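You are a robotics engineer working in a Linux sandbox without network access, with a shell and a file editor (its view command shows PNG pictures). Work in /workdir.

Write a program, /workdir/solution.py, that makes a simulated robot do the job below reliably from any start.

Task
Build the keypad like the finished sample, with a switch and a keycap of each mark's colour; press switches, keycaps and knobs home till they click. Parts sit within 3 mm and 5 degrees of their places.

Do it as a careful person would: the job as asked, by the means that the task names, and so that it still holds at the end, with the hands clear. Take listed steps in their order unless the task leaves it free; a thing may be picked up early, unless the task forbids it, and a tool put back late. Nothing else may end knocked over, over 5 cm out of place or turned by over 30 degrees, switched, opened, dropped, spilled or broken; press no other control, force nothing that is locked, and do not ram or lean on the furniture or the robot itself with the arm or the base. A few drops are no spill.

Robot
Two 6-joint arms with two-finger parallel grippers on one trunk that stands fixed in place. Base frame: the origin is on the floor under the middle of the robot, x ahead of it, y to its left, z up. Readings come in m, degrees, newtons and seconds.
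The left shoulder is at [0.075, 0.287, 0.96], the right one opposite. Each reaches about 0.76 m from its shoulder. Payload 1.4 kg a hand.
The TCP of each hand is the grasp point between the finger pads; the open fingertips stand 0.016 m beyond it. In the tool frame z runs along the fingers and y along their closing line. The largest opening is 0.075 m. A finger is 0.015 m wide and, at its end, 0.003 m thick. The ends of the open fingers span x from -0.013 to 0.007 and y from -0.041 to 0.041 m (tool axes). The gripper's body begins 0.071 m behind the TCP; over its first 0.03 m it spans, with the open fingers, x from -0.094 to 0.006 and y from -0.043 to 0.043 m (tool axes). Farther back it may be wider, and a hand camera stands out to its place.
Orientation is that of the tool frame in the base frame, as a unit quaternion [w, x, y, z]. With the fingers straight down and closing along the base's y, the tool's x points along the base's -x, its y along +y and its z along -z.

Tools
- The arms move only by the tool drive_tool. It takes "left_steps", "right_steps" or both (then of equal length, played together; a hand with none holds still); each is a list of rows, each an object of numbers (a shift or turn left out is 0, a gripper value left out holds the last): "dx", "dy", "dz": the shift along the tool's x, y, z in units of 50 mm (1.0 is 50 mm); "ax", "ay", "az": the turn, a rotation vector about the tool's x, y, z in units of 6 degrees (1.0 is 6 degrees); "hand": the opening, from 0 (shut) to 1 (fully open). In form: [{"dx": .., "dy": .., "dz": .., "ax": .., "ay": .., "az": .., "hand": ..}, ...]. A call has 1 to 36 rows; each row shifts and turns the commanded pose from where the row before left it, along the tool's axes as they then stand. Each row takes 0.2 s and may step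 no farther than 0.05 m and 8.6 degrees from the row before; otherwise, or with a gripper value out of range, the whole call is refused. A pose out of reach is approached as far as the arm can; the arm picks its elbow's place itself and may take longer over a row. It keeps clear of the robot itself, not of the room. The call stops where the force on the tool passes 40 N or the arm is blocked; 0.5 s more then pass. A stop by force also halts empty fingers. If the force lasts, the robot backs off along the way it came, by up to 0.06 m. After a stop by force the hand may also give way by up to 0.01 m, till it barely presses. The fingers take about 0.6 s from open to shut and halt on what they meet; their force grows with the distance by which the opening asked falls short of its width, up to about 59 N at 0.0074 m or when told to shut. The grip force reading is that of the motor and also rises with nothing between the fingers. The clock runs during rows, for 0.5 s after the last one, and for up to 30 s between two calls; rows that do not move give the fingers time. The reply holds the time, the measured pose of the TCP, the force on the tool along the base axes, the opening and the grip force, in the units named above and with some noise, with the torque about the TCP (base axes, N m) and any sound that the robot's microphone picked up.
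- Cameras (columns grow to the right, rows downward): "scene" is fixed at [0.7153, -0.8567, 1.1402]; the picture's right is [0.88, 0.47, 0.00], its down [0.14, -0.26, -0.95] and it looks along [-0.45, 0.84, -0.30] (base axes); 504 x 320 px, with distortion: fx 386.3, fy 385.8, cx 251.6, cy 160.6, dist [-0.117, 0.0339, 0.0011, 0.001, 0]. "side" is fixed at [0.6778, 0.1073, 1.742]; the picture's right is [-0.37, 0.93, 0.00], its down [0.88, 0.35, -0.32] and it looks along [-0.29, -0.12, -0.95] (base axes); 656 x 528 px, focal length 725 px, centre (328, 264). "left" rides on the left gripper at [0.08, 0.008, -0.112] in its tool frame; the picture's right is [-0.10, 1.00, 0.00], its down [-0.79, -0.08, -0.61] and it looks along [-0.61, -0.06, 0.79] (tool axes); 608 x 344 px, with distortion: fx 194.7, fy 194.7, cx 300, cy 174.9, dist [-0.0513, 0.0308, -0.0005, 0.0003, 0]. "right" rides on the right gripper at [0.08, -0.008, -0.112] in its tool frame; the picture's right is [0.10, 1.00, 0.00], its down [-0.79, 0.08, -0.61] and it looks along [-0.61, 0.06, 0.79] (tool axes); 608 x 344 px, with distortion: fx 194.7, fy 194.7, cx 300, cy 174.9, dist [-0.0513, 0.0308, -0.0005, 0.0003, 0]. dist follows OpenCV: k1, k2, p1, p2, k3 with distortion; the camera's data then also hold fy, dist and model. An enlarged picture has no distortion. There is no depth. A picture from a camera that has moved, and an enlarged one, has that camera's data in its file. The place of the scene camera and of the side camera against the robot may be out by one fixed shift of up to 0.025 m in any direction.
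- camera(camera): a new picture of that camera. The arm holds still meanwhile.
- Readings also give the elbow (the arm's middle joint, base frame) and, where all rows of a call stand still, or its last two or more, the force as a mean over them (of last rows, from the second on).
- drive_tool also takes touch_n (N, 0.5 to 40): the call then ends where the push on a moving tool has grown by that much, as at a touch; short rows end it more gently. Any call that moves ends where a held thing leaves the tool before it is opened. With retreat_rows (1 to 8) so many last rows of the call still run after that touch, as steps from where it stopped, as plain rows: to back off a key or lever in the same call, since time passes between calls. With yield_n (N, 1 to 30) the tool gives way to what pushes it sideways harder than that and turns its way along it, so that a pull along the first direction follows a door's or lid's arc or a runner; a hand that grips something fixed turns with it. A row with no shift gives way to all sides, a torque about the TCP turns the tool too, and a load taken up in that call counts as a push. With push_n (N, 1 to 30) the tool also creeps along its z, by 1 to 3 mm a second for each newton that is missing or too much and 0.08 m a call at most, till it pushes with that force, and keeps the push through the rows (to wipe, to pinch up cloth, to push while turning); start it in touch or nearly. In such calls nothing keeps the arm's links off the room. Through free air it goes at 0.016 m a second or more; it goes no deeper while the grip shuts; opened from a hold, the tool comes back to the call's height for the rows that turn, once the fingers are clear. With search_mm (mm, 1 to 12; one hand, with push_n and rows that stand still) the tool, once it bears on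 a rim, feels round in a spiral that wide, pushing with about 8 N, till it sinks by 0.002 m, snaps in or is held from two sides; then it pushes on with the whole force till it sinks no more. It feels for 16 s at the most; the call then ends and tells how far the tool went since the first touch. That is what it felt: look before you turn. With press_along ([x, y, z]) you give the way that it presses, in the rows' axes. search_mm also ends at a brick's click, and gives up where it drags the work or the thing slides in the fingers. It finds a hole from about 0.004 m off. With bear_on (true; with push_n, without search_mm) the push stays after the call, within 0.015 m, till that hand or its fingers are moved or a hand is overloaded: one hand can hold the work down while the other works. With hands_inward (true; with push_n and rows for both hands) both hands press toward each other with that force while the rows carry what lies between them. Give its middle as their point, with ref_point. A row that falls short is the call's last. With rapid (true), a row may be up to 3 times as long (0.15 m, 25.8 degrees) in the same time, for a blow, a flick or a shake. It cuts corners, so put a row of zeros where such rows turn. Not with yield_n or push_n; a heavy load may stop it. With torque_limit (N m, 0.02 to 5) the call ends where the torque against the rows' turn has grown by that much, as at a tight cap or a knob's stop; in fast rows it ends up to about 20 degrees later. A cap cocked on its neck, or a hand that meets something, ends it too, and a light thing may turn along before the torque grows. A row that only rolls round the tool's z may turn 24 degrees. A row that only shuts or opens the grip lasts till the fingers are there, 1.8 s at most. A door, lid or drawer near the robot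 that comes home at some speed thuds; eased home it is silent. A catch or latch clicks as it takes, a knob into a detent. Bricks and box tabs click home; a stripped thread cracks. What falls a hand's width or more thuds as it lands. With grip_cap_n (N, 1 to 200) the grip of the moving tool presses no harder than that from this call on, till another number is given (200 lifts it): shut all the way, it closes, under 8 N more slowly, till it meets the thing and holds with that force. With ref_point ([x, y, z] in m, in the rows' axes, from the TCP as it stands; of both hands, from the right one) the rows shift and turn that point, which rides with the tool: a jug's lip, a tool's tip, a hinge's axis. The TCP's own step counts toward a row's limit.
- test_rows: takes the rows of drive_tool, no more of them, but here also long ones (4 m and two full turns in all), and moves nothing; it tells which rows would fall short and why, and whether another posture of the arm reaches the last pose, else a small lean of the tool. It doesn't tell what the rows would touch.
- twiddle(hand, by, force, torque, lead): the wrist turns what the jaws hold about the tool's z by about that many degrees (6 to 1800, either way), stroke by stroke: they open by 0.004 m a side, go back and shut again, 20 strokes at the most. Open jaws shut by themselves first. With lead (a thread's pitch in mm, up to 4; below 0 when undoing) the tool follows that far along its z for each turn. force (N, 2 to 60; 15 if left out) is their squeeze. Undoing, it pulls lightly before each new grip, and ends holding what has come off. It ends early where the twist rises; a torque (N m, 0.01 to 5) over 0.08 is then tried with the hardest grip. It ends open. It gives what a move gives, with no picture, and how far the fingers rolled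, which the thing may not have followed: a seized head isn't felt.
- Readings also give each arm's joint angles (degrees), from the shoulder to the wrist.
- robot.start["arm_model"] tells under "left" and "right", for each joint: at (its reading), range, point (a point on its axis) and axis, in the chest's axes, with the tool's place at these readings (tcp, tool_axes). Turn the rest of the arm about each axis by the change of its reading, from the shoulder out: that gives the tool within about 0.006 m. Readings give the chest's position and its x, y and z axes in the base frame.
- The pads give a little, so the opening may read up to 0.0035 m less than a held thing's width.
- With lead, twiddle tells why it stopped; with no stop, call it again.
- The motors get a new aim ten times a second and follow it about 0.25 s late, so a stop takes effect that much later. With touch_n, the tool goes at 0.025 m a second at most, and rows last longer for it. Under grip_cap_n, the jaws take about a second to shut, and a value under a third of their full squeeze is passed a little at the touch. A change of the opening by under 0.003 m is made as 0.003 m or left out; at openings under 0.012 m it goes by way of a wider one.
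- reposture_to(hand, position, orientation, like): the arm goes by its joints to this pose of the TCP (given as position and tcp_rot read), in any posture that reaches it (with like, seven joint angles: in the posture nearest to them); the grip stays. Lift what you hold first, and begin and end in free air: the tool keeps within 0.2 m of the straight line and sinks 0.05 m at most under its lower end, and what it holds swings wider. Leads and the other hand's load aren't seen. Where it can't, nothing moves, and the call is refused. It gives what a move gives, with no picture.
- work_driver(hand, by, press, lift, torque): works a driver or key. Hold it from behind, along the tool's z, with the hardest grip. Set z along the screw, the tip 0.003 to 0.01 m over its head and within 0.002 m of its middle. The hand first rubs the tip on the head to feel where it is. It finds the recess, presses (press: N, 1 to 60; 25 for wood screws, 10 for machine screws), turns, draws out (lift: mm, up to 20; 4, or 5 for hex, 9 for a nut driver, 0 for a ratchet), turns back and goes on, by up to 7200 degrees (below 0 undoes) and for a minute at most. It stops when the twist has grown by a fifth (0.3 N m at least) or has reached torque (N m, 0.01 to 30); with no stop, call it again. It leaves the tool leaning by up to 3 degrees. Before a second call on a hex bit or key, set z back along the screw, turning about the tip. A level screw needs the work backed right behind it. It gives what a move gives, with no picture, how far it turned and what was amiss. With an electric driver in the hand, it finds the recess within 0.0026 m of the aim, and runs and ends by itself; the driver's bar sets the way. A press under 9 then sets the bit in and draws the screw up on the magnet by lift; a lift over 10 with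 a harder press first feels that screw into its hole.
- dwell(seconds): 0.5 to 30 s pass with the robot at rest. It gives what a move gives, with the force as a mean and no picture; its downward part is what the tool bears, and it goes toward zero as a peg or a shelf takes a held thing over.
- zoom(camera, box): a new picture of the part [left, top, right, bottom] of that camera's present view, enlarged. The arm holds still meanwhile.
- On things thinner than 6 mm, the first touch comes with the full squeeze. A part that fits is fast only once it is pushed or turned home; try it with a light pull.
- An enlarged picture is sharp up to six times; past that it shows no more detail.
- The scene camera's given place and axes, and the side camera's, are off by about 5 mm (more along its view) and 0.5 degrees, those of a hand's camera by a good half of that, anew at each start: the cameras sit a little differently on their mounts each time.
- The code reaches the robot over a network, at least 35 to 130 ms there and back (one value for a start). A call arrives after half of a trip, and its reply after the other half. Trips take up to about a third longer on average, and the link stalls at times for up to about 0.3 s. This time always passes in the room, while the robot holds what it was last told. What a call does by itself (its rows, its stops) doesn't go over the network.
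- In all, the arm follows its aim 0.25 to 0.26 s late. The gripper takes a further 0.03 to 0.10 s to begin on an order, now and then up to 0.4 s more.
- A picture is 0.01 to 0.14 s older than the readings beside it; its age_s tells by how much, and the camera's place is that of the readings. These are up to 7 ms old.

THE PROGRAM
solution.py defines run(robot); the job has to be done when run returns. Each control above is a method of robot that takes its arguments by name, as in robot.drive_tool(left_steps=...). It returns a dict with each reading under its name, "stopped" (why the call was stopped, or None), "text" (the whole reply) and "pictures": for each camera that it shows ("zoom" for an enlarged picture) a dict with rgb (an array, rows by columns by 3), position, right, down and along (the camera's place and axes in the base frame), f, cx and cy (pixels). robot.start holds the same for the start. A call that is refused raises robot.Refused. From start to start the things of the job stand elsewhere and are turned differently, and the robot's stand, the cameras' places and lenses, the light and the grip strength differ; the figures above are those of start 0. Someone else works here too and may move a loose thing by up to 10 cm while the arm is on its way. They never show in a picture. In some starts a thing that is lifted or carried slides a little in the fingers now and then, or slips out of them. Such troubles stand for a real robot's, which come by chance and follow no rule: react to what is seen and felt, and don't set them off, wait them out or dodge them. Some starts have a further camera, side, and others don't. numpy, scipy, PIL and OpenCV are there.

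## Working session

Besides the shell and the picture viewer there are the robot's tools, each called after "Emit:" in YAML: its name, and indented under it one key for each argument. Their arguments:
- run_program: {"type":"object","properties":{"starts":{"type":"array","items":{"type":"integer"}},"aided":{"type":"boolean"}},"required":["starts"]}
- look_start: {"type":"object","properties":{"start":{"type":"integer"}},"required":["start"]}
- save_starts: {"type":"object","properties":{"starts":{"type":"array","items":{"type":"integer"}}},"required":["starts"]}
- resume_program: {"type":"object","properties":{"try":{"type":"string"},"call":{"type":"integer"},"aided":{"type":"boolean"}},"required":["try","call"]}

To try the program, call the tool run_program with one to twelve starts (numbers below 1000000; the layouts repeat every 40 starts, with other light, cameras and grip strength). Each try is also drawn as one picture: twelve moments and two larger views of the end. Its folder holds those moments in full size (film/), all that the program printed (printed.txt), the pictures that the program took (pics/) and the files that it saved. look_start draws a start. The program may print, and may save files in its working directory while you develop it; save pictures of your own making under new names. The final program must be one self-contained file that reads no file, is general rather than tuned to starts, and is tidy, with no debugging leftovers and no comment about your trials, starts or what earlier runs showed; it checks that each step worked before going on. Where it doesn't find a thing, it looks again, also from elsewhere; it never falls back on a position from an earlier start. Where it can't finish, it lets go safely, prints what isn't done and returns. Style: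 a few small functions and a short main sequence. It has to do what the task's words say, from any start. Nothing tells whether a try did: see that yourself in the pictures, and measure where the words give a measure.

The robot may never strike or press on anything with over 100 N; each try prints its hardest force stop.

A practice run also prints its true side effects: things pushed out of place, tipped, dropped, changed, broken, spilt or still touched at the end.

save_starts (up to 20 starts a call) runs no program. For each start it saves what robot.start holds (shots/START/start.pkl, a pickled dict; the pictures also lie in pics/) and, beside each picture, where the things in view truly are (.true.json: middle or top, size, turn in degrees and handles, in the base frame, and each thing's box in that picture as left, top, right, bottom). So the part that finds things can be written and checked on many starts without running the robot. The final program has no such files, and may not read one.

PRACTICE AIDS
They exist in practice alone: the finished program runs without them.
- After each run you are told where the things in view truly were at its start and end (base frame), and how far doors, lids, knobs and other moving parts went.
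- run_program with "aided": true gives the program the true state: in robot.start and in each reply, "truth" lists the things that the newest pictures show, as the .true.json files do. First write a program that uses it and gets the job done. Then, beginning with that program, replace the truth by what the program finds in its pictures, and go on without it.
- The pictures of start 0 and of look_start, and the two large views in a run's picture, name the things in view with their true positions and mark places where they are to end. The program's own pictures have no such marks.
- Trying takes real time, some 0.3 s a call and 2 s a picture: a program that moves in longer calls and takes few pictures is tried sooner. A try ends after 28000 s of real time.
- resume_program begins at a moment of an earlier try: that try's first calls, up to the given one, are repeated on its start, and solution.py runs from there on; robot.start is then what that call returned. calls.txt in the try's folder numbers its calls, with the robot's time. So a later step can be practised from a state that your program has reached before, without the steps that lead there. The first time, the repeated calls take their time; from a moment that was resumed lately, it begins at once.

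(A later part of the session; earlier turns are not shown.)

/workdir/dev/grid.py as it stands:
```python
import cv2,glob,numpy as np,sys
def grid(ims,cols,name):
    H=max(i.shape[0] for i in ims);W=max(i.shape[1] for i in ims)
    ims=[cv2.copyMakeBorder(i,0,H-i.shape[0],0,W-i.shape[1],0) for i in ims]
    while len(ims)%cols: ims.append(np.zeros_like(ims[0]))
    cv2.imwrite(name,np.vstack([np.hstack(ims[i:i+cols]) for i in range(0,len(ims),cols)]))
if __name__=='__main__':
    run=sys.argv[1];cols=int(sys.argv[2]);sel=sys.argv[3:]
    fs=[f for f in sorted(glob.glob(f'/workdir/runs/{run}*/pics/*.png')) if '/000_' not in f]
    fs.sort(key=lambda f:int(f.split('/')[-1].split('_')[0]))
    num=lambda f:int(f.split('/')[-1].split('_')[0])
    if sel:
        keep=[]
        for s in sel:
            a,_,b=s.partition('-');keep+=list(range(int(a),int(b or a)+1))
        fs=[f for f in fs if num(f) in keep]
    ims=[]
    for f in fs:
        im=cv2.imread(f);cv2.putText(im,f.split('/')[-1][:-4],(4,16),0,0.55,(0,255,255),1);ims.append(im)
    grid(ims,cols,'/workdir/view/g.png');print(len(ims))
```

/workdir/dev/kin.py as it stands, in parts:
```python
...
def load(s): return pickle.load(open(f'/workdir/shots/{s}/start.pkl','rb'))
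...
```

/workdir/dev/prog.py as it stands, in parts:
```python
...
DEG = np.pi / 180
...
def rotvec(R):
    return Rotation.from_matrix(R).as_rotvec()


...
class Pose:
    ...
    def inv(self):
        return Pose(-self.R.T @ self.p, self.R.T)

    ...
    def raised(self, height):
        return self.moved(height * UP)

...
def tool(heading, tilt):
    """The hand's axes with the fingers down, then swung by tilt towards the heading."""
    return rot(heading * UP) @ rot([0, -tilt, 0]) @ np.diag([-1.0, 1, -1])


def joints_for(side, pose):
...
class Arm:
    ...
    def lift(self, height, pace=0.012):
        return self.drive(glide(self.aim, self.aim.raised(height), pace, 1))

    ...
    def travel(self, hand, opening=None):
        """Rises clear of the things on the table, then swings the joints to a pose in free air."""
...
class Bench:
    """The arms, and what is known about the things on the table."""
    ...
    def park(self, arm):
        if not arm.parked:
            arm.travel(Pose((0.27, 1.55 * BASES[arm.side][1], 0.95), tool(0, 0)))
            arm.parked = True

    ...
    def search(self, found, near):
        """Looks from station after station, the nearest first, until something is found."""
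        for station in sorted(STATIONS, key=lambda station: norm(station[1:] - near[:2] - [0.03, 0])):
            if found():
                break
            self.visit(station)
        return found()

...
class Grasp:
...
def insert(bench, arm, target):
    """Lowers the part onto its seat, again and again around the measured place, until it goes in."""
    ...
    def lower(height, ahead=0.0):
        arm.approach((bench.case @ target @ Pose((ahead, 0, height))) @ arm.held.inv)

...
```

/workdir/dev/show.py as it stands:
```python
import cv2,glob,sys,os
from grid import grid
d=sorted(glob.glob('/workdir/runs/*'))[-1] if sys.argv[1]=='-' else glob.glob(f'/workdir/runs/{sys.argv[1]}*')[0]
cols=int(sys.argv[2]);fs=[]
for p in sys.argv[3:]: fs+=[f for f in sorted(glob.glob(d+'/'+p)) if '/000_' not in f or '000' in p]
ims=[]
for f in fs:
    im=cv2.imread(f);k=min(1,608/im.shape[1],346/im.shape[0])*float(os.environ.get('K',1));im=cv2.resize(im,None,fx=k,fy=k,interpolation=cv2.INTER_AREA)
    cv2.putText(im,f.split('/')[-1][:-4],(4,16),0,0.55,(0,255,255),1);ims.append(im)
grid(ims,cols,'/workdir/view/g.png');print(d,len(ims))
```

```bash
cd /workdir/runs; cp /workdir/dev/prog.py /workdir/dev/prog_026.py; sed -n '/== orange keycap/,/== brass/p' 026_start1/log.txt | cut -c1-230 | head -90; echo; sed -n '/== orange keycap/,/== white/p' 026_start10/log.txt | cut -c1-230 | head -70
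```

```text
== orange keycap t=860.4 real 537
  scan v166 4
  scan v167 4
  scan v168 4
  plan orange keycap left cost 1.3 tilt 0 from <[443.  -71.  750.9] [-0.9 -1.8 61.8]> q0.75 to <[47.6  0.  20.4] [0. 0. 0.]> 
   take v169 q0.85 tip [-0.2  3.1 20.2] lean 5.1
!! orange keycap: it is not where it was seen
== orange keycap t=886.3 real 548
  OFF AIM left (<[270. 465. 950.] [  -0.8 -179.8    5. ]>, <[262.4 470.9 922.7] [  0.4 179.   -5.7]>) <[261.7 471.1 922.5] [  0.2 179.   -5.9]> ['time_s: 893.5']
  scan v170 3
  scan v171 4
  scan v172 4
  scan v173 4
  scan v174 4
  plan orange keycap left cost 1.2 tilt 0 from <[443.1 -71.2 750.8] [-1.  -1.7 61.8]> q0.77 to <[47.6  0.  20.4] [0. 0. 0.]> 
   take v175 q0.81 tip [ 2.  -3.2 11.7] lean 5.0
   take v176 q0.76 tip [-5.5  1.4  1. ] lean 4.9
   take v177 q0.81 tip [-4.9  2.6 24.2] lean 4.6
   take v178 q0.79 tip [-0.5  8.1 37.3] lean 4.0
   take v179 q0.92 tip [-1.5  1.8 59.7] lean 3.6
   take v180 q0.82 tip [ 1.5  5.9 34.5] lean 4.3
!! orange keycap: the hand does not get round it
== orange keycap t=949.7 real 581
  OFF AIM left (<[270. 465. 950.] [  -0.8 -179.8    5. ]>, <[254.1 479.6 898.7] [ -0.7 178.6  -7. ]>) <[254.1 479.4 898.7] [ -0.7 178.6  -7. ]> ['time_s: 958.0']
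  scan v181 3
  scan v182 4
  scan v183 4
  scan v184 4
  scan v185 4
  scan v186 4
  scan v187 4
  scan v188 4
  scan v189 4
  scan v190 4
  scan v191 4
  scan v192 4
  scan v193 4
  scan v194 4
  scan v195 4
  scan v196 4
  scan v197 4
  scan v198 4
  scan v199 4
!! orange keycap: it is not to be seen
== orange keycap t=1118.2 real 717
  scan v200 4
  scan v201 4
  scan v202 4
  scan v203 4
  scan v204 4
  scan v205 4
  scan v206 4
  scan v207 4
  scan v208 4
  scan v209 4
  scan v210 4
  scan v211 4
  scan v212 4
  scan v213 4
!! orange keycap: it is not to be seen
!! Not done: orange keycap
== white bezel t=1219.3 real 817
  plan white bezel left cost 0.0 tilt 0 from <[406.8  76.5 751. ] [ -0.    0.  -89.2]> q0.94 to <[ 0.  0. 14.] [0. 0. 0.]> 
   take v214 q0.89 tip [-17.2   3.4   1.7] lean 0.6
   take v215 q0.98 tip [-17.4   3.3   0.6] lean 0.8
   take v216 q0.97 tip [-17.4   3.3   0.6] lean 0.8
   take v217 q0.97 tip [-17.4   3.3   0.6] lean 0.8
   take v218 q0.98 tip [-17.4   3.6   0.6] lean 0.7
   take v219 q0.97 tip [-17.2   3.5   0.9] lean 0.8
!! white bezel: the hand does not get round it
== white bezel t=1257.4 real 833
  scan v220 4
  plan white bezel left cost 0.0 tilt 0 from <[406.3  75.5 751. ] [ -0.    0.  -88.9]> q0.91 to <[ 0.  0. 14.] [0. 0. 0.]> 
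  STOP stopped in row 4 (left hand): the force on the tool passed its limit at 40 N (the readings are from after the stop); the commanded pose is now the measured one
   take v221 q0.90 tip [-25.9  -4.1   1.4] lean 0.3
   take v222 q0.93 tip [-20.8   0.7   0.7] lean 0.2
   take v223 q0.94 tip [-20.1   0.6   0.7] lean 0.2
   take v224 q0.94 tip [-20.5   0.1   0.6] lean 0.3
   take v225 q0.94 tip [-20.2   0.5   0.7] lean 0.3
   take v226 q0.93 tip [-21.2  -0.1   0.7] lean 0.3
!! white bezel: the hand does not get round it
== white bezel t=1294.3 real 855
  scan v227 4
  plan white bezel left cost 0.0 tilt 0 from <[406.3  75.4 750.8] [ -0.    0.  -88.2]> q0.85 to <[ 0.  0. 14.] [0. 0. 0.]> 
   take v228 q0.88 tip [-20.1   0.   14.5] lean 0.1
   take v229 q0.93 tip [-20.5   0.4   1.4] lean 0.1
   take v230 q0.93 tip [-20.9  -0.3   2.3] lean 0.2
  gripped 47.0 lag [-2.9  0.7 -2.5]
   see v231 W case q0.75 held q0.92 d[-0.1 -0.1  0.7] rel <[ 1.  41.6 37.2] [0.1 1.  0.4]> rim 19.4
   see v232  case q0.73 held q0.91 d[-0.1 -0.1  0.8] rel <[-1.   0.1 31.1] [-0.2  0.2  0.1]> rim 19.4

== orange keycap t=636.8 real 408
  scan v141 4
  plan orange keycap left cost 3.2 tilt 20 from <[ 269.9 -194.6  755.1] [  0.6  -1.6 -27.9]> q0.79 to <[47.6  0.  20.4] [  0.   0. 180.]> 
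   take v142 q0.91 tip [-3.   2.1 28.2] lean 1.4
   take v143 q0.89 tip [-2.5  1.6 26.3] lean 1.4
   take v144 q0.93 tip [-3.9 -0.9 26.8] lean 1.4
   take v145 q0.92 tip [-3.4  0.6 27.6] lean 1.3
   take v146 q0.92 tip [-4.3  0.4 26. ] lean 1.4
   take v147 q0.91 tip [-3.3  0.7 26.6] lean 1.4
!! orange keycap: the hand does not get round it
== orange keycap t=662.0 real 420
  OFF AIM left (<[270. 465. 950.] [  0.5 179.4  -2.6]>, <[ 270.1  467.3 1017.5] [  0.2 179.4  -2.3]>) <[ 270.1  467.2 1017.1] [  0.2 179.5  -2.3]> ['time_s: 668.3']
  scan v148 4
  scan v149 4
  plan orange keycap right cost 0.0 tilt 0 from <[ 268.3 -201.1  751.3] [  0.5  -0.8 -27. ]> q0.76 to <[ 260. -120.  750.] [  0.   0. -60.]> STOP-OVER
   take v150 q0.89 tip [-5.4 -0.5 18.8] lean 1.4
   take v151 q0.94 tip [-6.5  0.5  2.6] lean 1.7
   take v152 q0.93 tip [-4.4 -0.9  2.7] lean 1.8
  gripped 16.5 lag [-1.  -1.2 -1.9]
  scan v153 4
  plan orange keycap left cost 0.0 tilt 0 from <[ 254.4 -117.5  756.4] [ 0.2  0.5 27.8]> q0.64 to <[47.6  0.  20.4] [  0.   0. 180.]> 
   take v154 q0.73 tip [-5.4  1.1  0.4] lean 2.7
   take v155 q0.75 tip [-4.2  1.  -0.5] lean 2.7
   take v156 q0.75 tip [ 1.3  0.2 -0.6] lean 2.3
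   take v157 q0.76 tip [ 1.4  0.2 -0.4] lean 2.9
   take v158 q0.74 tip [ 0.2  0.8 -0.5] lean 2.9
   take v159 q0.76 tip [-1.1  1.1 -0.5] lean 3.0
!! orange keycap: the hand does not get round it
== orange keycap t=739.1 real 459
  OFF AIM left (<[270. 465. 950.] [  0.5 179.4  -2.6]>, <[277.7 469.6 975.6] [  0.5 179.4  -2.5]>) <[278.1 469.4 975.5] [  0.5 179.4  -2.5]> ['time_s: 745.6']
  scan v160 4
  scan v161 4
  plan orange keycap left cost 0.0 tilt 0 from <[ 253.9 -117.   756.1] [ 0.3  0.4 27.1]> q0.59 to <[47.6  0.  20.4] [  0.   0. 180.]> 
   take v162 q0.71 tip [-10.2   2.8   0.4] lean 3.1
   take v163 q0.77 tip [-14.3  -2.2  -0.2] lean 3.3
   take v164 q0.73 tip [-9.2 -1.  -0.3] lean 2.9
   take v165 q0.74 tip [-8.3 -0.3 -0.4] lean 2.9
   take v166 q0.75 tip [-7.2 -0.3 -0.5] lean 2.8
   take v167 q0.75 tip [-6.9 -0.3 -0.5] lean 2.8
!! orange keycap: the hand does not get round it
== orange keycap t=788.2 real 484
  scan v168 4
  scan v169 4
  plan orange keycap left cost 0.0 tilt 0 from <[ 252.7 -112.   756. ] [-0.1  0.1 25.4]> q0.63 to <[47.6  0.  20.4] [  0.   0. 180.]> 
   take v170 q0.76 tip [-6.8  5.2 11.1] lean 2.6
   take v171 q0.70 tip [-4.2  1.1  0.4] lean 2.9
   take v172 q0.77 tip [-5.5 -0.5  2.5] lean 2.8
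  gripped 16.5 lag [ -0.   -0.9 -19.7]
   see v173 W case q0.69 held q0.85 d[0.4 0.2 0.1] rel <[-0.4 -4.3 42.4] [-0.7  0.5 -0.1]> rim 4.2
   see v174  case q0.70 held q0.93 d[ 0.5  0.  -0.1] rel <[-1.8  0.6 17.4] [0.  0.7 0.3]> rim 4.2
   see v175  case q0.72 held q0.90 d[ 0.5  0.  -0.1] rel <[-0.6  0.1  8.5] [ 0.   0.3 -0.1]> rim 4.2
   see v176  case q0.66 held q0.79 d[ 0.5  0.1 -0. ] rel <[-0.3 -0.   2.1] [ 0.2  0.1 -0.1]> rim 4.2
  heard snap
   press 9
   see v177  case q0.62
  inspect v178 <[ 0.2  0.1 -0.1] [0.7 0.1 0.5]> q0.80
== white bezel t=848.8 real 522
```

View /workdir/runs/026_start31/film.png

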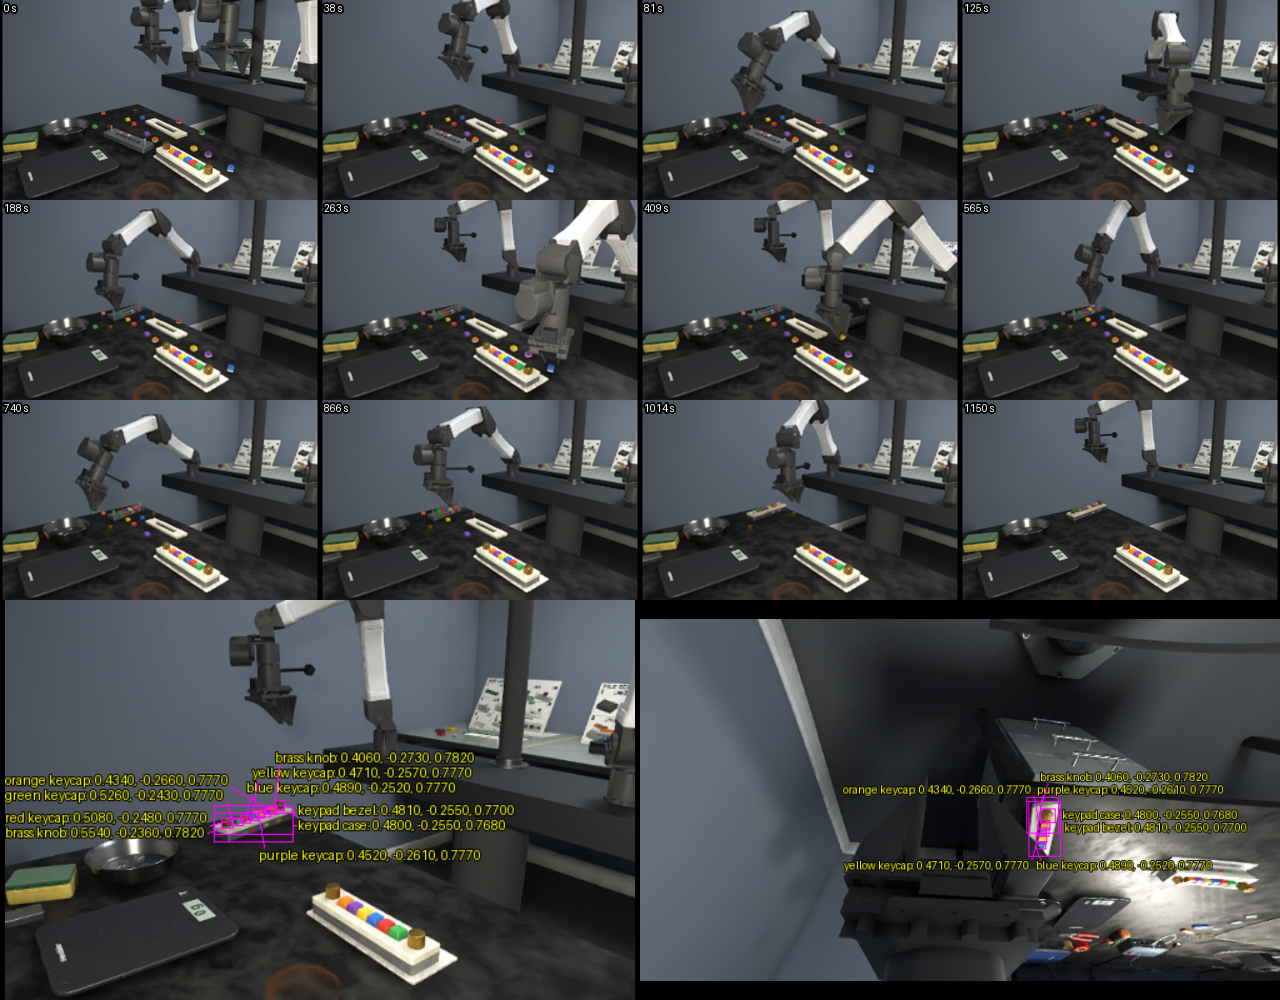

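```bash
cd /workdir/runs; ls 026_start1 | grep -v '^v' ; awk '{ if ($0 ~ / (88[0-9]|89[0-9]|9[0-5][0-9])\.[0-9]/) print }' 026_start1/calls.txt | cut -c1-200 | head -50; cd ../dev; python3 show.py 026_start1 3 'v169*' 'v17[4-9]*' 'v18[0-1]*'
```

```text
calls.txt
film
film.png
log.txt
pics
printed.txt
solution.py
466 880.9 s drive_tool
467 883.5 s drive_tool
468 883.6 s zoom
469 884.9 s drive_tool
470 885.0 s zoom
471 886.3 s drive_tool
472 892.7 s drive_tool
473 893.5 s reposture_to
474 895.0 s drive_tool
475 899.1 s drive_tool
476 899.2 s zoom
477 905.0 s drive_tool
478 905.1 s zoom
479 912.7 s drive_tool
480 917.7 s drive_tool
481 917.8 s zoom
482 922.7 s drive_tool
483 922.8 s zoom
484 927.6 s drive_tool
485 927.7 s zoom
486 932.7 s drive_tool
487 935.3 s drive_tool
488 935.4 s zoom
489 938.5 s drive_tool
490 938.6 s zoom
491 939.8 s drive_tool
492 939.9 s zoom
493 941.1 s drive_tool
494 941.2 s zoom
495 942.5 s drive_tool
496 942.5 s zoom
497 945.2 s drive_tool
498 945.3 s zoom
499 948.3 s drive_tool
500 948.4 s zoom
501 949.7 s drive_tool
502 950.7 s drive_tool
503 957.2 s drive_tool
504 958.0 s reposture_to
505 959.6 s drive_tool
/workdir/runs/026_start1 9
```

View /workdir/view/g.png

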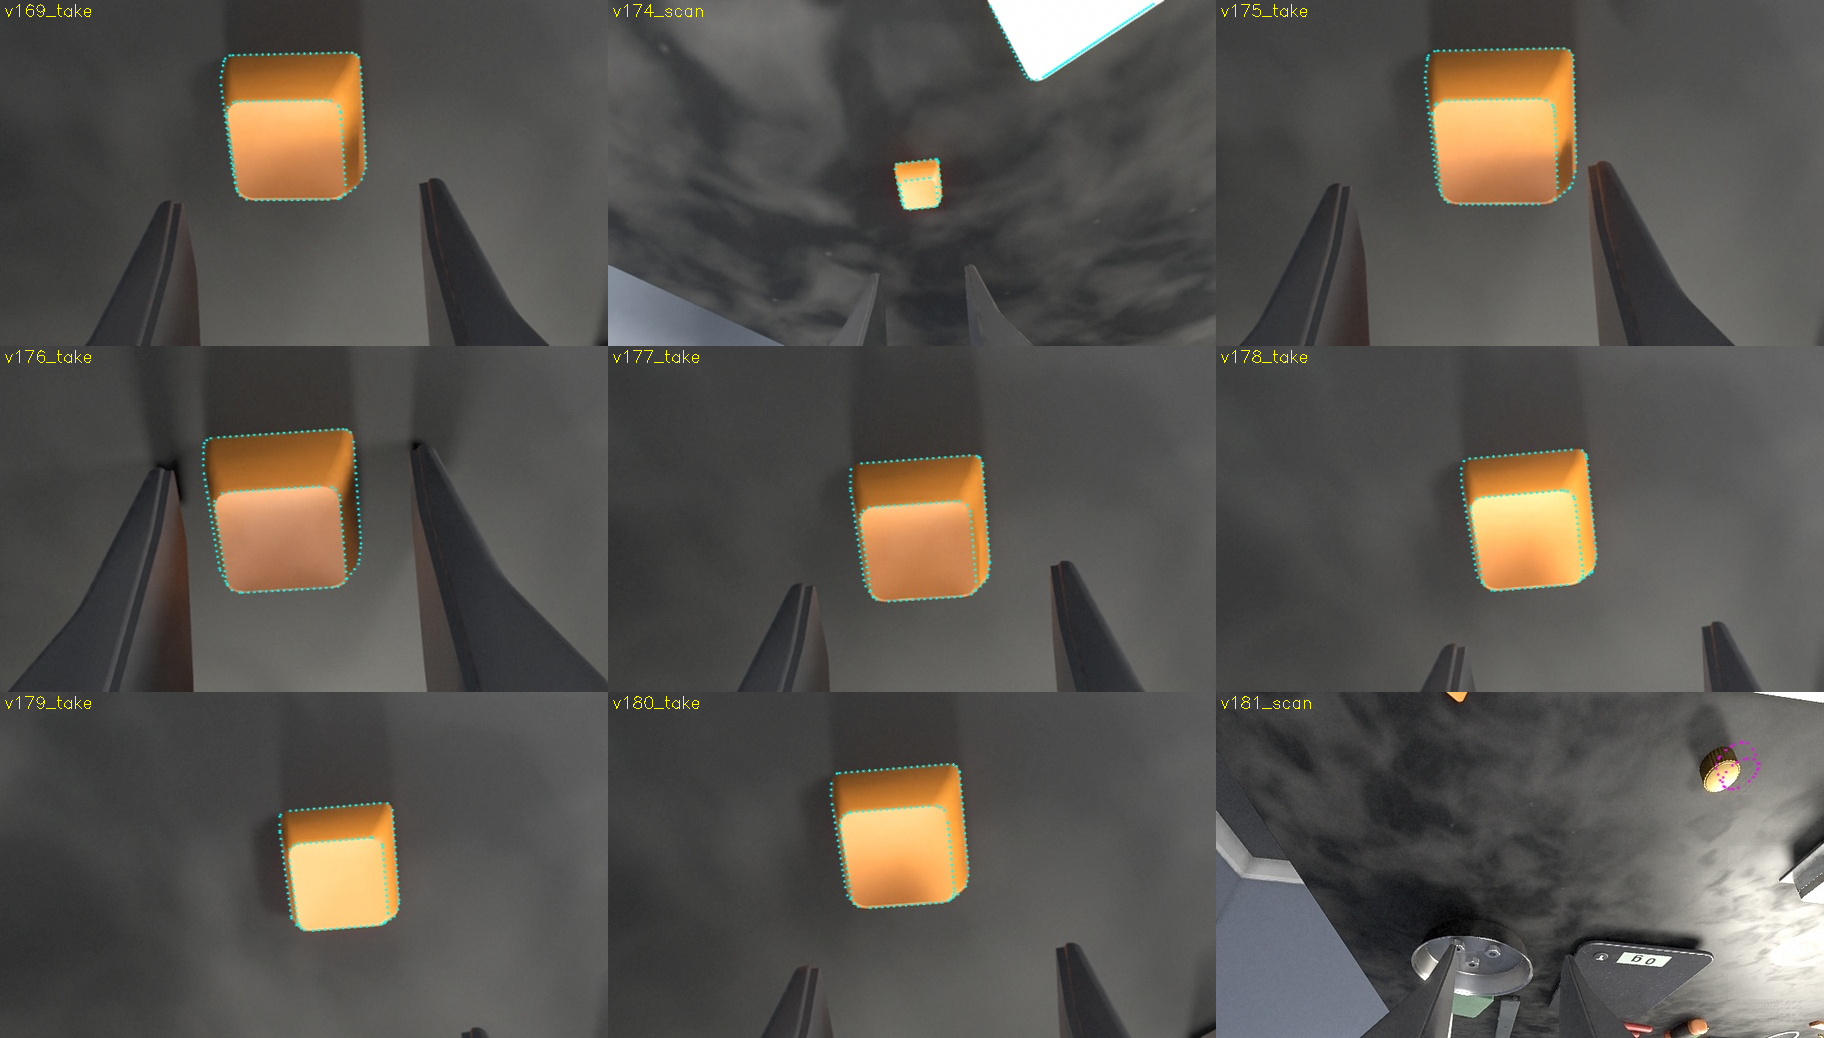

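```bash
cd /workdir/dev; grep -h gripped ../runs/026*/log.txt | sed 's/.*lag//; s/[][]//g' | python3 -c "
import sys,numpy as np
a=np.array([[float(x) for x in l.split()] for l in sys.stdin]);print(len(a));print(np.percentile(a,[0,3,25,50,75,97,100],axis=0).round(1))"
cat > e18.py <<'EOF'
import sys; sys.path.insert(0,'/workdir/dev')
import numpy as np,prog as P,pickle
from prog import *
def rows_to(arm,poses):
    rows=[];cur=arm.aim
    for g in poses:
        r=cur.inv@g;cur=g;rows.append(dict(zip(("dx","dy","dz","ax","ay","az"),np.r_[r.p/.05,rotvec(r.R)/(6*DEG)].tolist())))
    return rows
def run(robot):
    b=Bench(robot);b.park(b.arms['right']);arm=b.arms['left']
    arm.travel(Pose((.33,0.0,.88),tool(-30*DEG,10*DEG)))
    out=[]
    for x in (.22,.26,.30,.34):
      for y in (0.3,.15,.05,-.05,-.12,-.2):
        for tilt,h in ((0,-90),(0,-30),(0,30),(20,-28),(20,-70)):
            g=Pose((x,y,.768),tool(h*DEG,tilt*DEG))
            r=robot.test_rows(left_steps=rows_to(arm,[g.raised(.07),g.raised(.03),g]))
            out.append((x,y,tilt,h,(joints_for('left',g)/DEG).round(0),r))
    pickle.dump(out,open('out.pkl','wb'))
    g=Pose((.27,-.2,.79),tool(-28*DEG,20*DEG))
    arm.travel(g.raised(.06))
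    f=arm.read
    def rd(r): print(r['text'],[k for k in r]);f(r)
    arm.read=rd
    arm.lift(-.065);print(arm.aim.p,arm.tcp.p);arm.lift(.065);print(arm.aim.p,arm.tcp.p)
EOF
cat > /workdir/solution.py <<'EOF'
import sys; sys.path.insert(0,'/workdir/dev')
from e18 import run
EOF
```

```text
64
[[ -3.3  -6.7 -19.7]
 [ -3.1  -6.  -18.8]
 [ -1.2  -1.9  -3.9]
 [ -0.5  -1.2  -2.8]
 [  2.5  -0.2  -1.6]
 [  3.8   3.5   0.1]
 [  4.6   3.8   1.3]]
```

Emit:
run_program:
  starts: [10]

```text
start 10: the program ran to its end; ended at 19 s after 125 calls; force stops 0; side effects: none; picture: runs/027_start10/film.png
truly, at the start (base frame, m): keypad case middle [0.431, 0.046, 0.768], turned 94.0 degrees; keypad bezel middle [0.305, 0.02, 0.754], turned -90.0 degrees; green key switch middle [0.303, 0.145, 0.758], turned 105.0 degrees; green keycap middle [0.385, -0.242, 0.755], turned -49.0 degrees; red key switch middle [0.327, 0.236, 0.758], turned -36.0 degrees; red keycap middle [0.349, -0.107, 0.755], turned -90.0 degrees; blue key switch middle [0.283, -0.114, 0.758], turned 57.0 degrees; blue keycap middle [0.237, -0.097, 0.755], turned -149.0 degrees; yellow key switch middle [0.292, 0.337, 0.758], turned 2.0 degrees; yellow keycap middle [0.477, -0.094, 0.755], turned 131.0 degrees; purple key switch middle [0.338, 0.387, 0.758], turned 98.0 degrees; purple keycap middle [0.25, 0.003, 0.755], turned -158.0 degrees; orange key switch middle [0.362, 0.133, 0.758], turned 162.0 degrees; orange keycap middle [0.27, -0.2, 0.755], turned -28.0 degrees; brass knob middle [0.432, -0.127, 0.758], turned -96.0 degrees; brass knob middle [0.362, -0.013, 0.758], turned -11.0 degrees
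truly, at the end (base frame, m): keypad case middle [0.431, 0.046, 0.768], turned 94.0 degrees; keypad bezel middle [0.305, 0.02, 0.754], turned -90.0 degrees; green key switch middle [0.303, 0.145, 0.758], turned 105.0 degrees; green keycap middle [0.385, -0.242, 0.755], turned -49.0 degrees; red key switch middle [0.327, 0.236, 0.758], turned -36.0 degrees; red keycap middle [0.349, -0.107, 0.755], turned -90.0 degrees; blue key switch middle [0.283, -0.114, 0.758], turned 57.0 degrees; blue keycap middle [0.237, -0.097, 0.755], turned -149.0 degrees; yellow key switch middle [0.292, 0.337, 0.758], turned 2.0 degrees; yellow keycap middle [0.477, -0.094, 0.755], turned 131.0 degrees; purple key switch middle [0.338, 0.387, 0.758], turned 98.0 degrees; purple keycap middle [0.25, 0.003, 0.755], turned -158.0 degrees; orange key switch middle [0.362, 0.133, 0.758], turned 162.0 degrees; orange keycap middle [0.27, -0.2, 0.755], turned -28.0 degrees; brass knob middle [0.432, -0.127, 0.758], turned -96.0 degrees; brass knob middle [0.362, -0.013, 0.758], turned -11.0 degrees
t_torque: [0.08, 0.26, 0.01]
left_width: 0.075
left_grasp_force: 0.1
left_joint angles: [68.3, 65.2, 0.0, 46.1, 52.7, 102.6, 38.6]
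left_elbow: [0.1561, 0.059, 1.071]
left hand out of reach, approached as far as the arm can: row 6 (row 6: the arm would meet the robot's body; short by 0.005 m and 0.0 degrees)
right_position: [0.2698, -0.4662, 0.9495]
right_tcp_rot: [-0.003, 0.001, 1.0, -0.002]
right_ft_force: [0.8, 0.1, 0.1]
right_torque: [-0.04, 0.03, -0.01]
right_width: 0.075
right_grasp_force: 0.0
right_joint angles: [-33.0, 7.4, 0.0, 103.7, 69.1, 90.4, -32.9]
right_elbow: [0.1052, -0.3291, 1.2218]
left joints allow a turn about the tool's z of: [70.0, 0.0]
chest position: [-0.0001, 0.0001, 0.9599]
chest axes: [[1.0, 0.0, 0.0], [0.0, 1.0, 0.0], [0.0, 0.0, 1.0]] ['stopped', 'text', 'time_s', 'left_position', 'left_tcp_rot', 'left_ft_force', 'left_torque', 'left_width', 'left_grasp_force', 'left_joint angles', 'left_elbow', 'left hand out of reach, approached as far as the arm can', 'right_position', 'right_tcp_rot', 'right_ft_force', 'right_torque', 'right_width', 'right_grasp_force', 'right_joint angles', 'right_elbow', "left joints allow a turn about the tool's z of", 'chest position', 'chest axes', 'pictures']
[ 0.27  -0.2    0.785] [ 0.2701 -0.2011  0.7954]
time_s: 19.3
left_position: [0.2694, -0.2002, 0.8548]
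left_tcp_rot: [0.168, 0.239, 0.955, -0.044]
left_ft_force: [-0.2, 1.8, -1.6]
left_torque: [-0.05, -0.03, -0.02]
left_width: 0.075
left_grasp_force: 0.1
left_joint angles: [68.3, 65.0, 0.0, 32.9, 66.5, 102.6, 38.5]
left_elbow: [0.1559, 0.0589, 1.0718]
right_position: [0.2698, -0.4662, 0.9495]
right_tcp_rot: [-0.003, 0.001, 1.0, -0.002]
right_ft_force: [1.8, -0.3, 1.2]
right_torque: [-0.08, 0.05, -0.01]
right_width: 0.075
right_grasp_force: 0.0
right_joint angles: [-33.0, 7.4, 0.0, 103.7, 69.1, 90.4, -32.9]
right_elbow: [0.1052, -0.3291, 1.2218]
left joints allow a turn about the tool's z of: [10.0, -80.0]
chest position: [-0.0001, 0.0001, 0.9599]
chest axes: [[1.0, 0.0, 0.0], [0.0, 1.0, 0.0], [0.0, 0.0, 1.0]] ['stopped', 'text', 'time_s', 'left_position', 'left_tcp_rot', 'left_ft_force', 'left_torque', 'left_width', 'left_grasp_force', 'left_joint angles', 'left_elbow', 'right_position', 'right_tcp_rot', 'right_ft_force', 'right_torque', 'right_width', 'right_grasp_force', 'right_joint angles', 'right_elbow', "left joints allow a turn about the tool's z of", 'chest position', 'chest axes', 'pictures']
[ 0.27 -0.2   0.85] [ 0.2694 -0.2002  0.8548]
```

```bash
cd /workdir/runs/027*; python3 -c "
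import pickle
o=pickle.load(open('out.pkl','rb'))
print(o[0][-1])
for x,y,t,h,q,r in o:
    s=r['text'].replace('\n',' | ')
    if 'short' in s and 'no row' not in s.lower(): print(x,y,t,h,q,s[:230])
" | cut -c1-300
```

```text
{'stopped': None, 'text': "left hand would fall short: row 2, 3 (row 2: the arm would meet the robot's body; short by 0.024 m and 0.0 degrees; no clear posture reaches the last pose from here; it does with the tool turned by [0.0, 15.0, 0.0] degrees about the base axes)", 'left hand would fall short
0.22 0.3 0 -90 [-15.   3. 159.  18.   0.  75.] left hand would fall short: row 2, 3 (row 2: the arm would meet the robot's body; short by 0.024 m and 0.0 degrees; no clear posture reaches the last pose from here; it does with the tool turned by [0.0, 15.0, 0.0] degrees about t
0.22 0.3 20 -28 [  3.  -7. 168.   2. -10.  29.] left hand would fall short: row 3 (row 3: the arm would meet the robot's body; short by 0.029 m and 0.0 degrees; no clear posture reaches the last pose from here; it does with the tool turned by [7.0, 13.0, 0.0] degrees about the 
0.22 0.3 20 -70 [  5.  -2. 163.  14. -19.  74.] left hand would fall short: row 2, 3 (row 2: the arm would meet the robot's body; short by 0.031 m and 0.0 degrees; no clear posture reaches the last pose from here; it does with the tool turned by [-5.0, 13.0, -5.0] degrees about
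0.22 0.15 0 -90 [-50.  18. 139.  23.   0.  40.] left hand would fall short: row 2, 3 (row 2: the arm would meet the robot's body; short by 0.024 m and 0.0 degrees; no clear posture reaches the last pose from here; it does with the tool turned by [0.0, 15.0, 0.0] degrees about t
0.22 0.15 20 -28 [-44.   6. 156.  -1.   6. -15.] left hand would fall short: row 3 (row 3: the arm would meet the robot's body; short by 0.027 m and 0.0 degrees; no clear posture reaches the last pose from here; it does with the tool turned by [7.0, 13.0, 0.0] degrees about the 
0.22 0.15 20 -70 [-41.   6. 155.   1.  -9.  27.] left hand would fall short: row 2, 3 (row 2: the arm would meet the robot's body; short by 0.033 m and 0.0 degrees; no clear posture reaches the last pose from here; it does with the tool turned by [-5.0, 13.0, -5.0] degrees about
0.22 0.05 0 -90 [-61.  31. 118.  31.   0.  29.] left hand would fall short: row 2, 3 (row 2: the arm would meet the robot's body; short by 0.023 m and 0.0 degrees; no clear posture reaches the last pose from here; it does with the tool turned by [0.0, 15.0, 0.0] degrees about t
0.22 0.05 20 -28 [-59.  19. 137.   7.  10. -29.] left hand would fall short: row 3 (row 3: the arm would meet the robot's body; short by 0.024 m and 0.0 degrees; no clear posture reaches the last pose from here; it does with the tool turned by [7.0, 13.0, 0.0] degrees about the 
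0.22 0.05 20 -70 [-57.  19. 138.   4.  -5.  13.] left hand would fall short: row 2, 3 (row 2: the arm would meet the robot's body; short by 0.033 m and 0.0 degrees; no clear posture reaches the last pose from here; it does with the tool turned by [-5.0, 13.0, -5.0] degrees about
0.22 -0.05 0 -90 [-68.  46.  89.  44.   0.  22.] left hand would fall short: row 2, 3 (row 2: the arm would meet the robot's body; short by 0.024 m and 0.0 degrees; no clear posture reaches the last pose from here; it does with the tool turned by [0.0, 15.0, 0.0] degrees about t
0.22 -0.05 20 -28 [-67.  34. 113.  18.  12. -37.] left hand would fall short: row 3 (row 3: the arm would meet the robot's body; short by 0.024 m and 0.0 degrees; no clear posture reaches the last pose from here; it does with the tool turned by [7.0, 13.0, 0.0] degrees about the 
0.22 -0.05 20 -70 [-65.  32. 115.  13.  -2.   4.] left hand would fall short: row 2, 3 (row 2: the arm would meet the robot's body; short by 0.033 m and 0.0 degrees; no clear posture reaches the last pose from here; it does with the tool turned by [-5.0, 13.0, -5.0] degrees about
0.22 -0.12 0 -90 [-71.  61.  61.  58.   0.  19.] left hand would fall short: row 2, 3 (row 2: the arm would meet the robot's body; short by 0.024 m and 0.0 degrees; no clear posture reaches the last pose from here; it does with the tool turned by [0.0, 15.0, 0.0] degrees about t
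0.22 -0.12 20 -28 [-70.  45.  92.  29.  13. -41.] left hand would fall short: row 3 (row 3: the arm would meet the robot's body; short by 0.024 m and 0.0 degrees; no clear posture reaches the last pose from here; it does with the tool turned by [7.0, 13.0, 0.0] degrees about the 
0.22 -0.12 20 -70 [-69.  43.  95.  22.  -0.   1.] left hand would fall short: row 2, 3 (row 2: the arm would meet the robot's body; short by 0.033 m and 0.0 degrees; no clear posture reaches the last pose from here; it does with the tool turned by [-5.0, 13.0, -5.0] degrees about
0.22 -0.2 0 -90 [-74.  85.  14.  81.   0.  16.] left hand would fall short: row 1, 2, 3 (row 1: joint 4 at its end (1 is at the shoulder); short by 0.056 m and 15.0 degrees; no clear posture reaches the last pose from here; it does with the tool turned by [-21.0, 21.0, 0.0] deg
0.22 -0.2 0 -30 [-69.  85.  14.  81.   0. -39.] left hand would fall short: row 1, 2, 3 (row 1: joint 4 at its end (1 is at the shoulder); short by 0.045 m and 2.0 degrees; no clear posture reaches the last pose from here; it does with the tool turned by [-13.0, 8.0, 0.0] degre
0.22 -0.2 20 -28 [-73.  62.  58.  45.  14. -44.] left hand would fall short: row 3 (row 3: the arm would meet the robot's body; short by 0.025 m and 0.0 degrees; no clear posture reaches the last pose from here; it does with the tool turned by [-8.0, 28.0, -7.0] degrees about th
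0.22 -0.2 20 -70 [-72.  59.  64.  36.   1.  -2.] left hand would fall short: row 2, 3 (row 2: the arm would meet the robot's body; short by 0.032 m and 0.0 degrees; no clear posture reaches the last pose from here; it does with the tool turned by [-5.0, 13.0, -5.0] degrees about
0.26 0.3 20 -28 [  2.   2. 159.   1. -10.  29.] left hand would fall short: row 3 (row 3: the arm would meet the robot's body; short by 0.024 m and 0.0 degrees; no clear posture reaches the last pose from here; it does with the tool turned by [-4.0, 14.0, -4.0] degrees about th
0.26 0.15 20 -28 [-37.  11. 149.   0.   3.  -9.] left hand would fall short: row 3 (row 3: the arm would meet the robot's body; short by 0.024 m and 0.0 degrees; no clear posture reaches the last pose from here; it does with the tool turned by [-4.0, 14.0, -4.0] degrees about th
0.26 0.05 20 -28 [-52.  23. 131.   8.   8. -23.] left hand would fall short: row 3 (row 3: the arm would meet the robot's body; short by 0.024 m and 0.0 degrees; no clear posture reaches the last pose from here; it does with the tool turned by [-4.0, 14.0, -4.0] degrees about th
0.26 -0.05 20 -28 [-61.  36. 108.  19.  11. -32.] left hand would fall short: row 3 (row 3: the arm would meet the robot's body; short by 0.024 m and 0.0 degrees; no clear posture reaches the last pose from here; it does with the tool turned by [-4.0, 14.0, -4.0] degrees about th
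0.26 -0.12 20 -28 [-66.  48.  87.  30.  12. -36.] left hand would fall short: row 3 (row 3: the arm would meet the robot's body; short by 0.024 m and 0.0 degrees; no clear posture reaches the last pose from here; it does with the tool turned by [-4.0, 14.0, -4.0] degrees about th
0.26 -0.2 0 -90 [-70.  85.  14.  81.   0.  20.] left hand would fall short: row 1, 2, 3 (row 1: joint 4 at its end (1 is at the shoulder); short by 0.067 m and 19.0 degrees; no clear posture reaches the last pose from here; it does with the tool turned by [-15.0, 0.0, 0.0] degr
0.26 -0.2 0 -30 [-65.  85.  14.  81.   0. -35.] left hand would fall short: row 1, 2, 3 (row 1: joint 4 at its end (1 is at the shoulder); short by 0.063 m and 3.0 degrees; no clear posture reaches the last pose from here; it does with the tool turned by [-14.0, -4.0, 0.0] degr
0.26 -0.2 0 30 [-64.  85.  14.  82.   0. -94.] left hand would fall short: row 1, 2 (row 1: joint 4 at its end (1 is at the shoulder); short by 0.019 m and 5.0 degrees; another posture of the arm reaches the last pose)
0.26 -0.2 20 -28 [-69.  66.  51.  48.  13. -40.] left hand would fall short: row 3 (row 3: the arm would meet the robot's body; short by 0.024 m and 0.0 degrees; no clear posture reaches the last pose from here; it does with the tool turned by [-4.0, 14.0, -4.0] degrees about th
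0.3 -0.2 0 -90 [-66.  85.  14.  81.   0.  24.] left hand would fall short: row 1, 2, 3 (row 1: joint 4 at its end (1 is at the shoulder); short by 0.079 m and 23.0 degrees; no clear posture reaches the last pose from here; it does with the tool turned by [-21.0, -21.0, 0.0] de
0.3 -0.2 0 -30 [-62.  85.  14.  81.   0. -32.] left hand would fall short: row 1, 2, 3 (row 1: joint 4 at its end (1 is at the shoulder); short by 0.076 m and 4.0 degrees; no clear posture reaches the last pose from here; it does with the tool turned by [-15.0, -26.0, 0.0] deg
0.3 -0.2 0 30 [-60.  85.  14.  81.   0. -90.] left hand would fall short: row 1, 2, 3 (row 1: joint 4 at its end (1 is at the shoulder); short by 0.046 m and 14.0 degrees; no clear posture reaches the last pose from here; it does with the tool turned by [-13.0, -7.0, 0.0] deg
0.34 -0.12 0 -90 [-59.  85.  14.  82.   0.  31.] left hand would fall short: row 1, 2, 3 (row 1: joint 4 at its end (1 is at the shoulder); short by 0.02 m and 9.0 degrees; no clear posture reaches the last pose from here; it does with the tool turned by [0.0, -15.0, 0.0] degree
0.34 -0.12 0 -30 [-54.  85.  14.  81.   0. -24.] left hand would fall short: row 1, 2, 3 (row 1: joint 4 at its end (1 is at the shoulder); short by 0.021 m and 2.0 degrees; no clear posture reaches the last pose from here; it does with the tool turned by [-13.0, 8.0, 0.0] degre
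0.34 -0.2 0 -90 [-63.  85.  14.  81.   0.  27.] left hand would fall short: row 1, 2, 3 (row 1: joint 4 at its end (1 is at the shoulder); short by 0.092 m and 27.0 degrees; no clear posture reaches the last pose from here; it does with the tool turned by [-21.0, -21.0, 0.0] de
0.34 -0.2 0 -30 [-59.  85.  14.  81.   0. -29.] left hand would fall short: row 1, 2, 3 (row 1: joint 4 at its end (1 is at the shoulder); short by 0.091 m and 5.0 degrees; no clear posture reaches the last pose from here; it does with the tool turned by [-15.0, -26.0, 0.0] deg
0.34 -0.2 0 30 [-56.  85.  14.  81.   0. -86.] left hand would fall short: row 1, 2, 3 (row 1: joint 4 at its end (1 is at the shoulder); short by 0.07 m and 20.0 degrees; no clear posture reaches the last pose from here; it does with the tool turned by [-13.0, -7.0, 0.0] degr
0.34 -0.2 20 -28 [-62.  84.  14.  65.  11. -32.] left hand would fall short: row 1, 2, 3 (row 1: the arm can't take that pose from this posture; short by 0.022 m and 1.0 degrees; no clear posture reaches the last pose from here; it does with the tool turned by [-12.0, 7.0, -5.0]
0.34 -0.2 20 -70 [-60.  81.  21.  58.  -3.   9.] left hand would fall short: row 1 (row 1: the arm can't take that pose from this posture; short by 0.012 m and 2.0 degrees; another posture of the arm reaches the last pose)
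```

```bash
cd /workdir/dev; cat > e19.py <<'EOF'
from e18 import *
import re
def run(robot):
    b=Bench(robot);b.park(b.arms['right']);arm=b.arms['left']
    arm.travel(Pose((.36,0.25,.86),tool(0,10*DEG)))
    for z in (.762,.78):
      for tilt in (0,6,12,18,24,32):
        o=[]
        for h in (-110,-90,-70,-50,-30,0,30,60,90):
            xs=np.arange(.40,.13,-.01)
            r=robot.test_rows(left_steps=rows_to(arm,[Pose((x,.26,z),tool(h*DEG,tilt*DEG)) for x in xs]))
            m=re.search(r'\(row (\d+): (.{14})',r['text'])
            o.append(f"{xs[int(m[1])-1]:.2f}{'b' if 'would' in m[2] else 'j'}" if m else '  -  ')
        print(z,f'{tilt:2d}',*o)
EOF
cat > /workdir/solution.py <<'EOF'
import sys; sys.path.insert(0,'/workdir/dev')
from e19 import run
EOF
```

```text
(no output)
```

Emit:
run_program:
  starts: [10]

```text
start 10: the program ran to its end; ended at 13 s after 110 calls; force stops 0; side effects: none; picture: runs/028_start10/film.png
truly, at the start (base frame, m): keypad case middle [0.431, 0.046, 0.768], turned 94.0 degrees; keypad bezel middle [0.305, 0.02, 0.754], turned -90.0 degrees; green key switch middle [0.303, 0.145, 0.758], turned 105.0 degrees; green keycap middle [0.385, -0.242, 0.755], turned -49.0 degrees; red key switch middle [0.327, 0.236, 0.758], turned -36.0 degrees; red keycap middle [0.349, -0.107, 0.755], turned -90.0 degrees; blue key switch middle [0.283, -0.114, 0.758], turned 57.0 degrees; blue keycap middle [0.237, -0.097, 0.755], turned -149.0 degrees; yellow key switch middle [0.292, 0.337, 0.758], turned 2.0 degrees; yellow keycap middle [0.477, -0.094, 0.755], turned 131.0 degrees; purple key switch middle [0.338, 0.387, 0.758], turned 98.0 degrees; purple keycap middle [0.25, 0.003, 0.755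], turned -158.0 degrees; orange key switch middle [0.362, 0.133, 0.758], turned 162.0 degrees; orange keycap middle [0.27, -0.2, 0.755], turned -28.0 degrees; brass knob middle [0.432, -0.127, 0.758], turned -96.0 degrees; brass knob middle [0.362, -0.013, 0.758], turned -11.0 degrees
truly, at the end (base frame, m): keypad case middle [0.431, 0.046, 0.768], turned 94.0 degrees; keypad bezel middle [0.305, 0.02, 0.754], turned -90.0 degrees; green key switch middle [0.303, 0.145, 0.758], turned 105.0 degrees; green keycap middle [0.385, -0.242, 0.755], turned -49.0 degrees; red key switch middle [0.327, 0.236, 0.758], turned -36.0 degrees; red keycap middle [0.349, -0.107, 0.755], turned -90.0 degrees; blue key switch middle [0.283, -0.114, 0.758], turned 57.0 degrees; blue keycap middle [0.237, -0.097, 0.755], turned -149.0 degrees; yellow key switch middle [0.292, 0.337, 0.758], turned 2.0 degrees; yellow keycap middle [0.477, -0.094, 0.755], turned 131.0 degrees; purple key switch middle [0.338, 0.387, 0.758], turned 98.0 degrees; purple keycap middle [0.25, 0.003, 0.755], turned -158.0 degrees; orange key switch middle [0.362, 0.133, 0.758], turned 162.0 degrees; orange keycap middle [0.27, -0.2, 0.755], turned -28.0 degrees; brass knob middle [0.432, -0.127, 0.758], turned -96.0 degrees; brass knob middle [0.362, -0.013, 0.758], turned -11.0 degrees
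0.762  0 0.25b 0.22b 0.22b 0.21b 0.19b 0.20b 0.19b 0.21b 0.22b
0.762  6 0.24b 0.22b 0.22b 0.22b 0.24b 0.26b 0.25b 0.22b 0.22b
0.762 12 0.24b 0.22b 0.22b 0.24b 0.26b 0.28b 0.27b 0.23b 0.22b
0.762 18 0.24b 0.22b 0.22b 0.24b 0.27b 0.29b 0.28b 0.24b 0.22b
0.762 24 0.24b 0.22b 0.23b 0.25b 0.28b 0.30b 0.29b 0.25b 0.22b
0.762 32 0.23b 0.22b 0.23b 0.25b 0.29b 0.31b 0.30b 0.25b 0.25j
0.78  0 0.25b 0.22b 0.22b 0.21b 0.19b 0.19b 0.19b 0.21b 0.22b
0.78  6 0.24b 0.22b 0.22b 0.21b 0.20b 0.20b 0.20b 0.22b 0.22b
0.78 12 0.24b 0.22b 0.22b 0.22b 0.20b 0.22b 0.20b 0.22b 0.22b
0.78 18 0.24b 0.22b 0.22b 0.24b 0.26b 0.28b 0.27b 0.23b 0.22b
0.78 24 0.23b 0.22b 0.23b 0.25b 0.28b 0.30b 0.29b 0.25b 0.22b
0.78 32 0.22b 0.22b 0.23b 0.25b 0.29b 0.31b 0.30b 0.25b 0.25j
```

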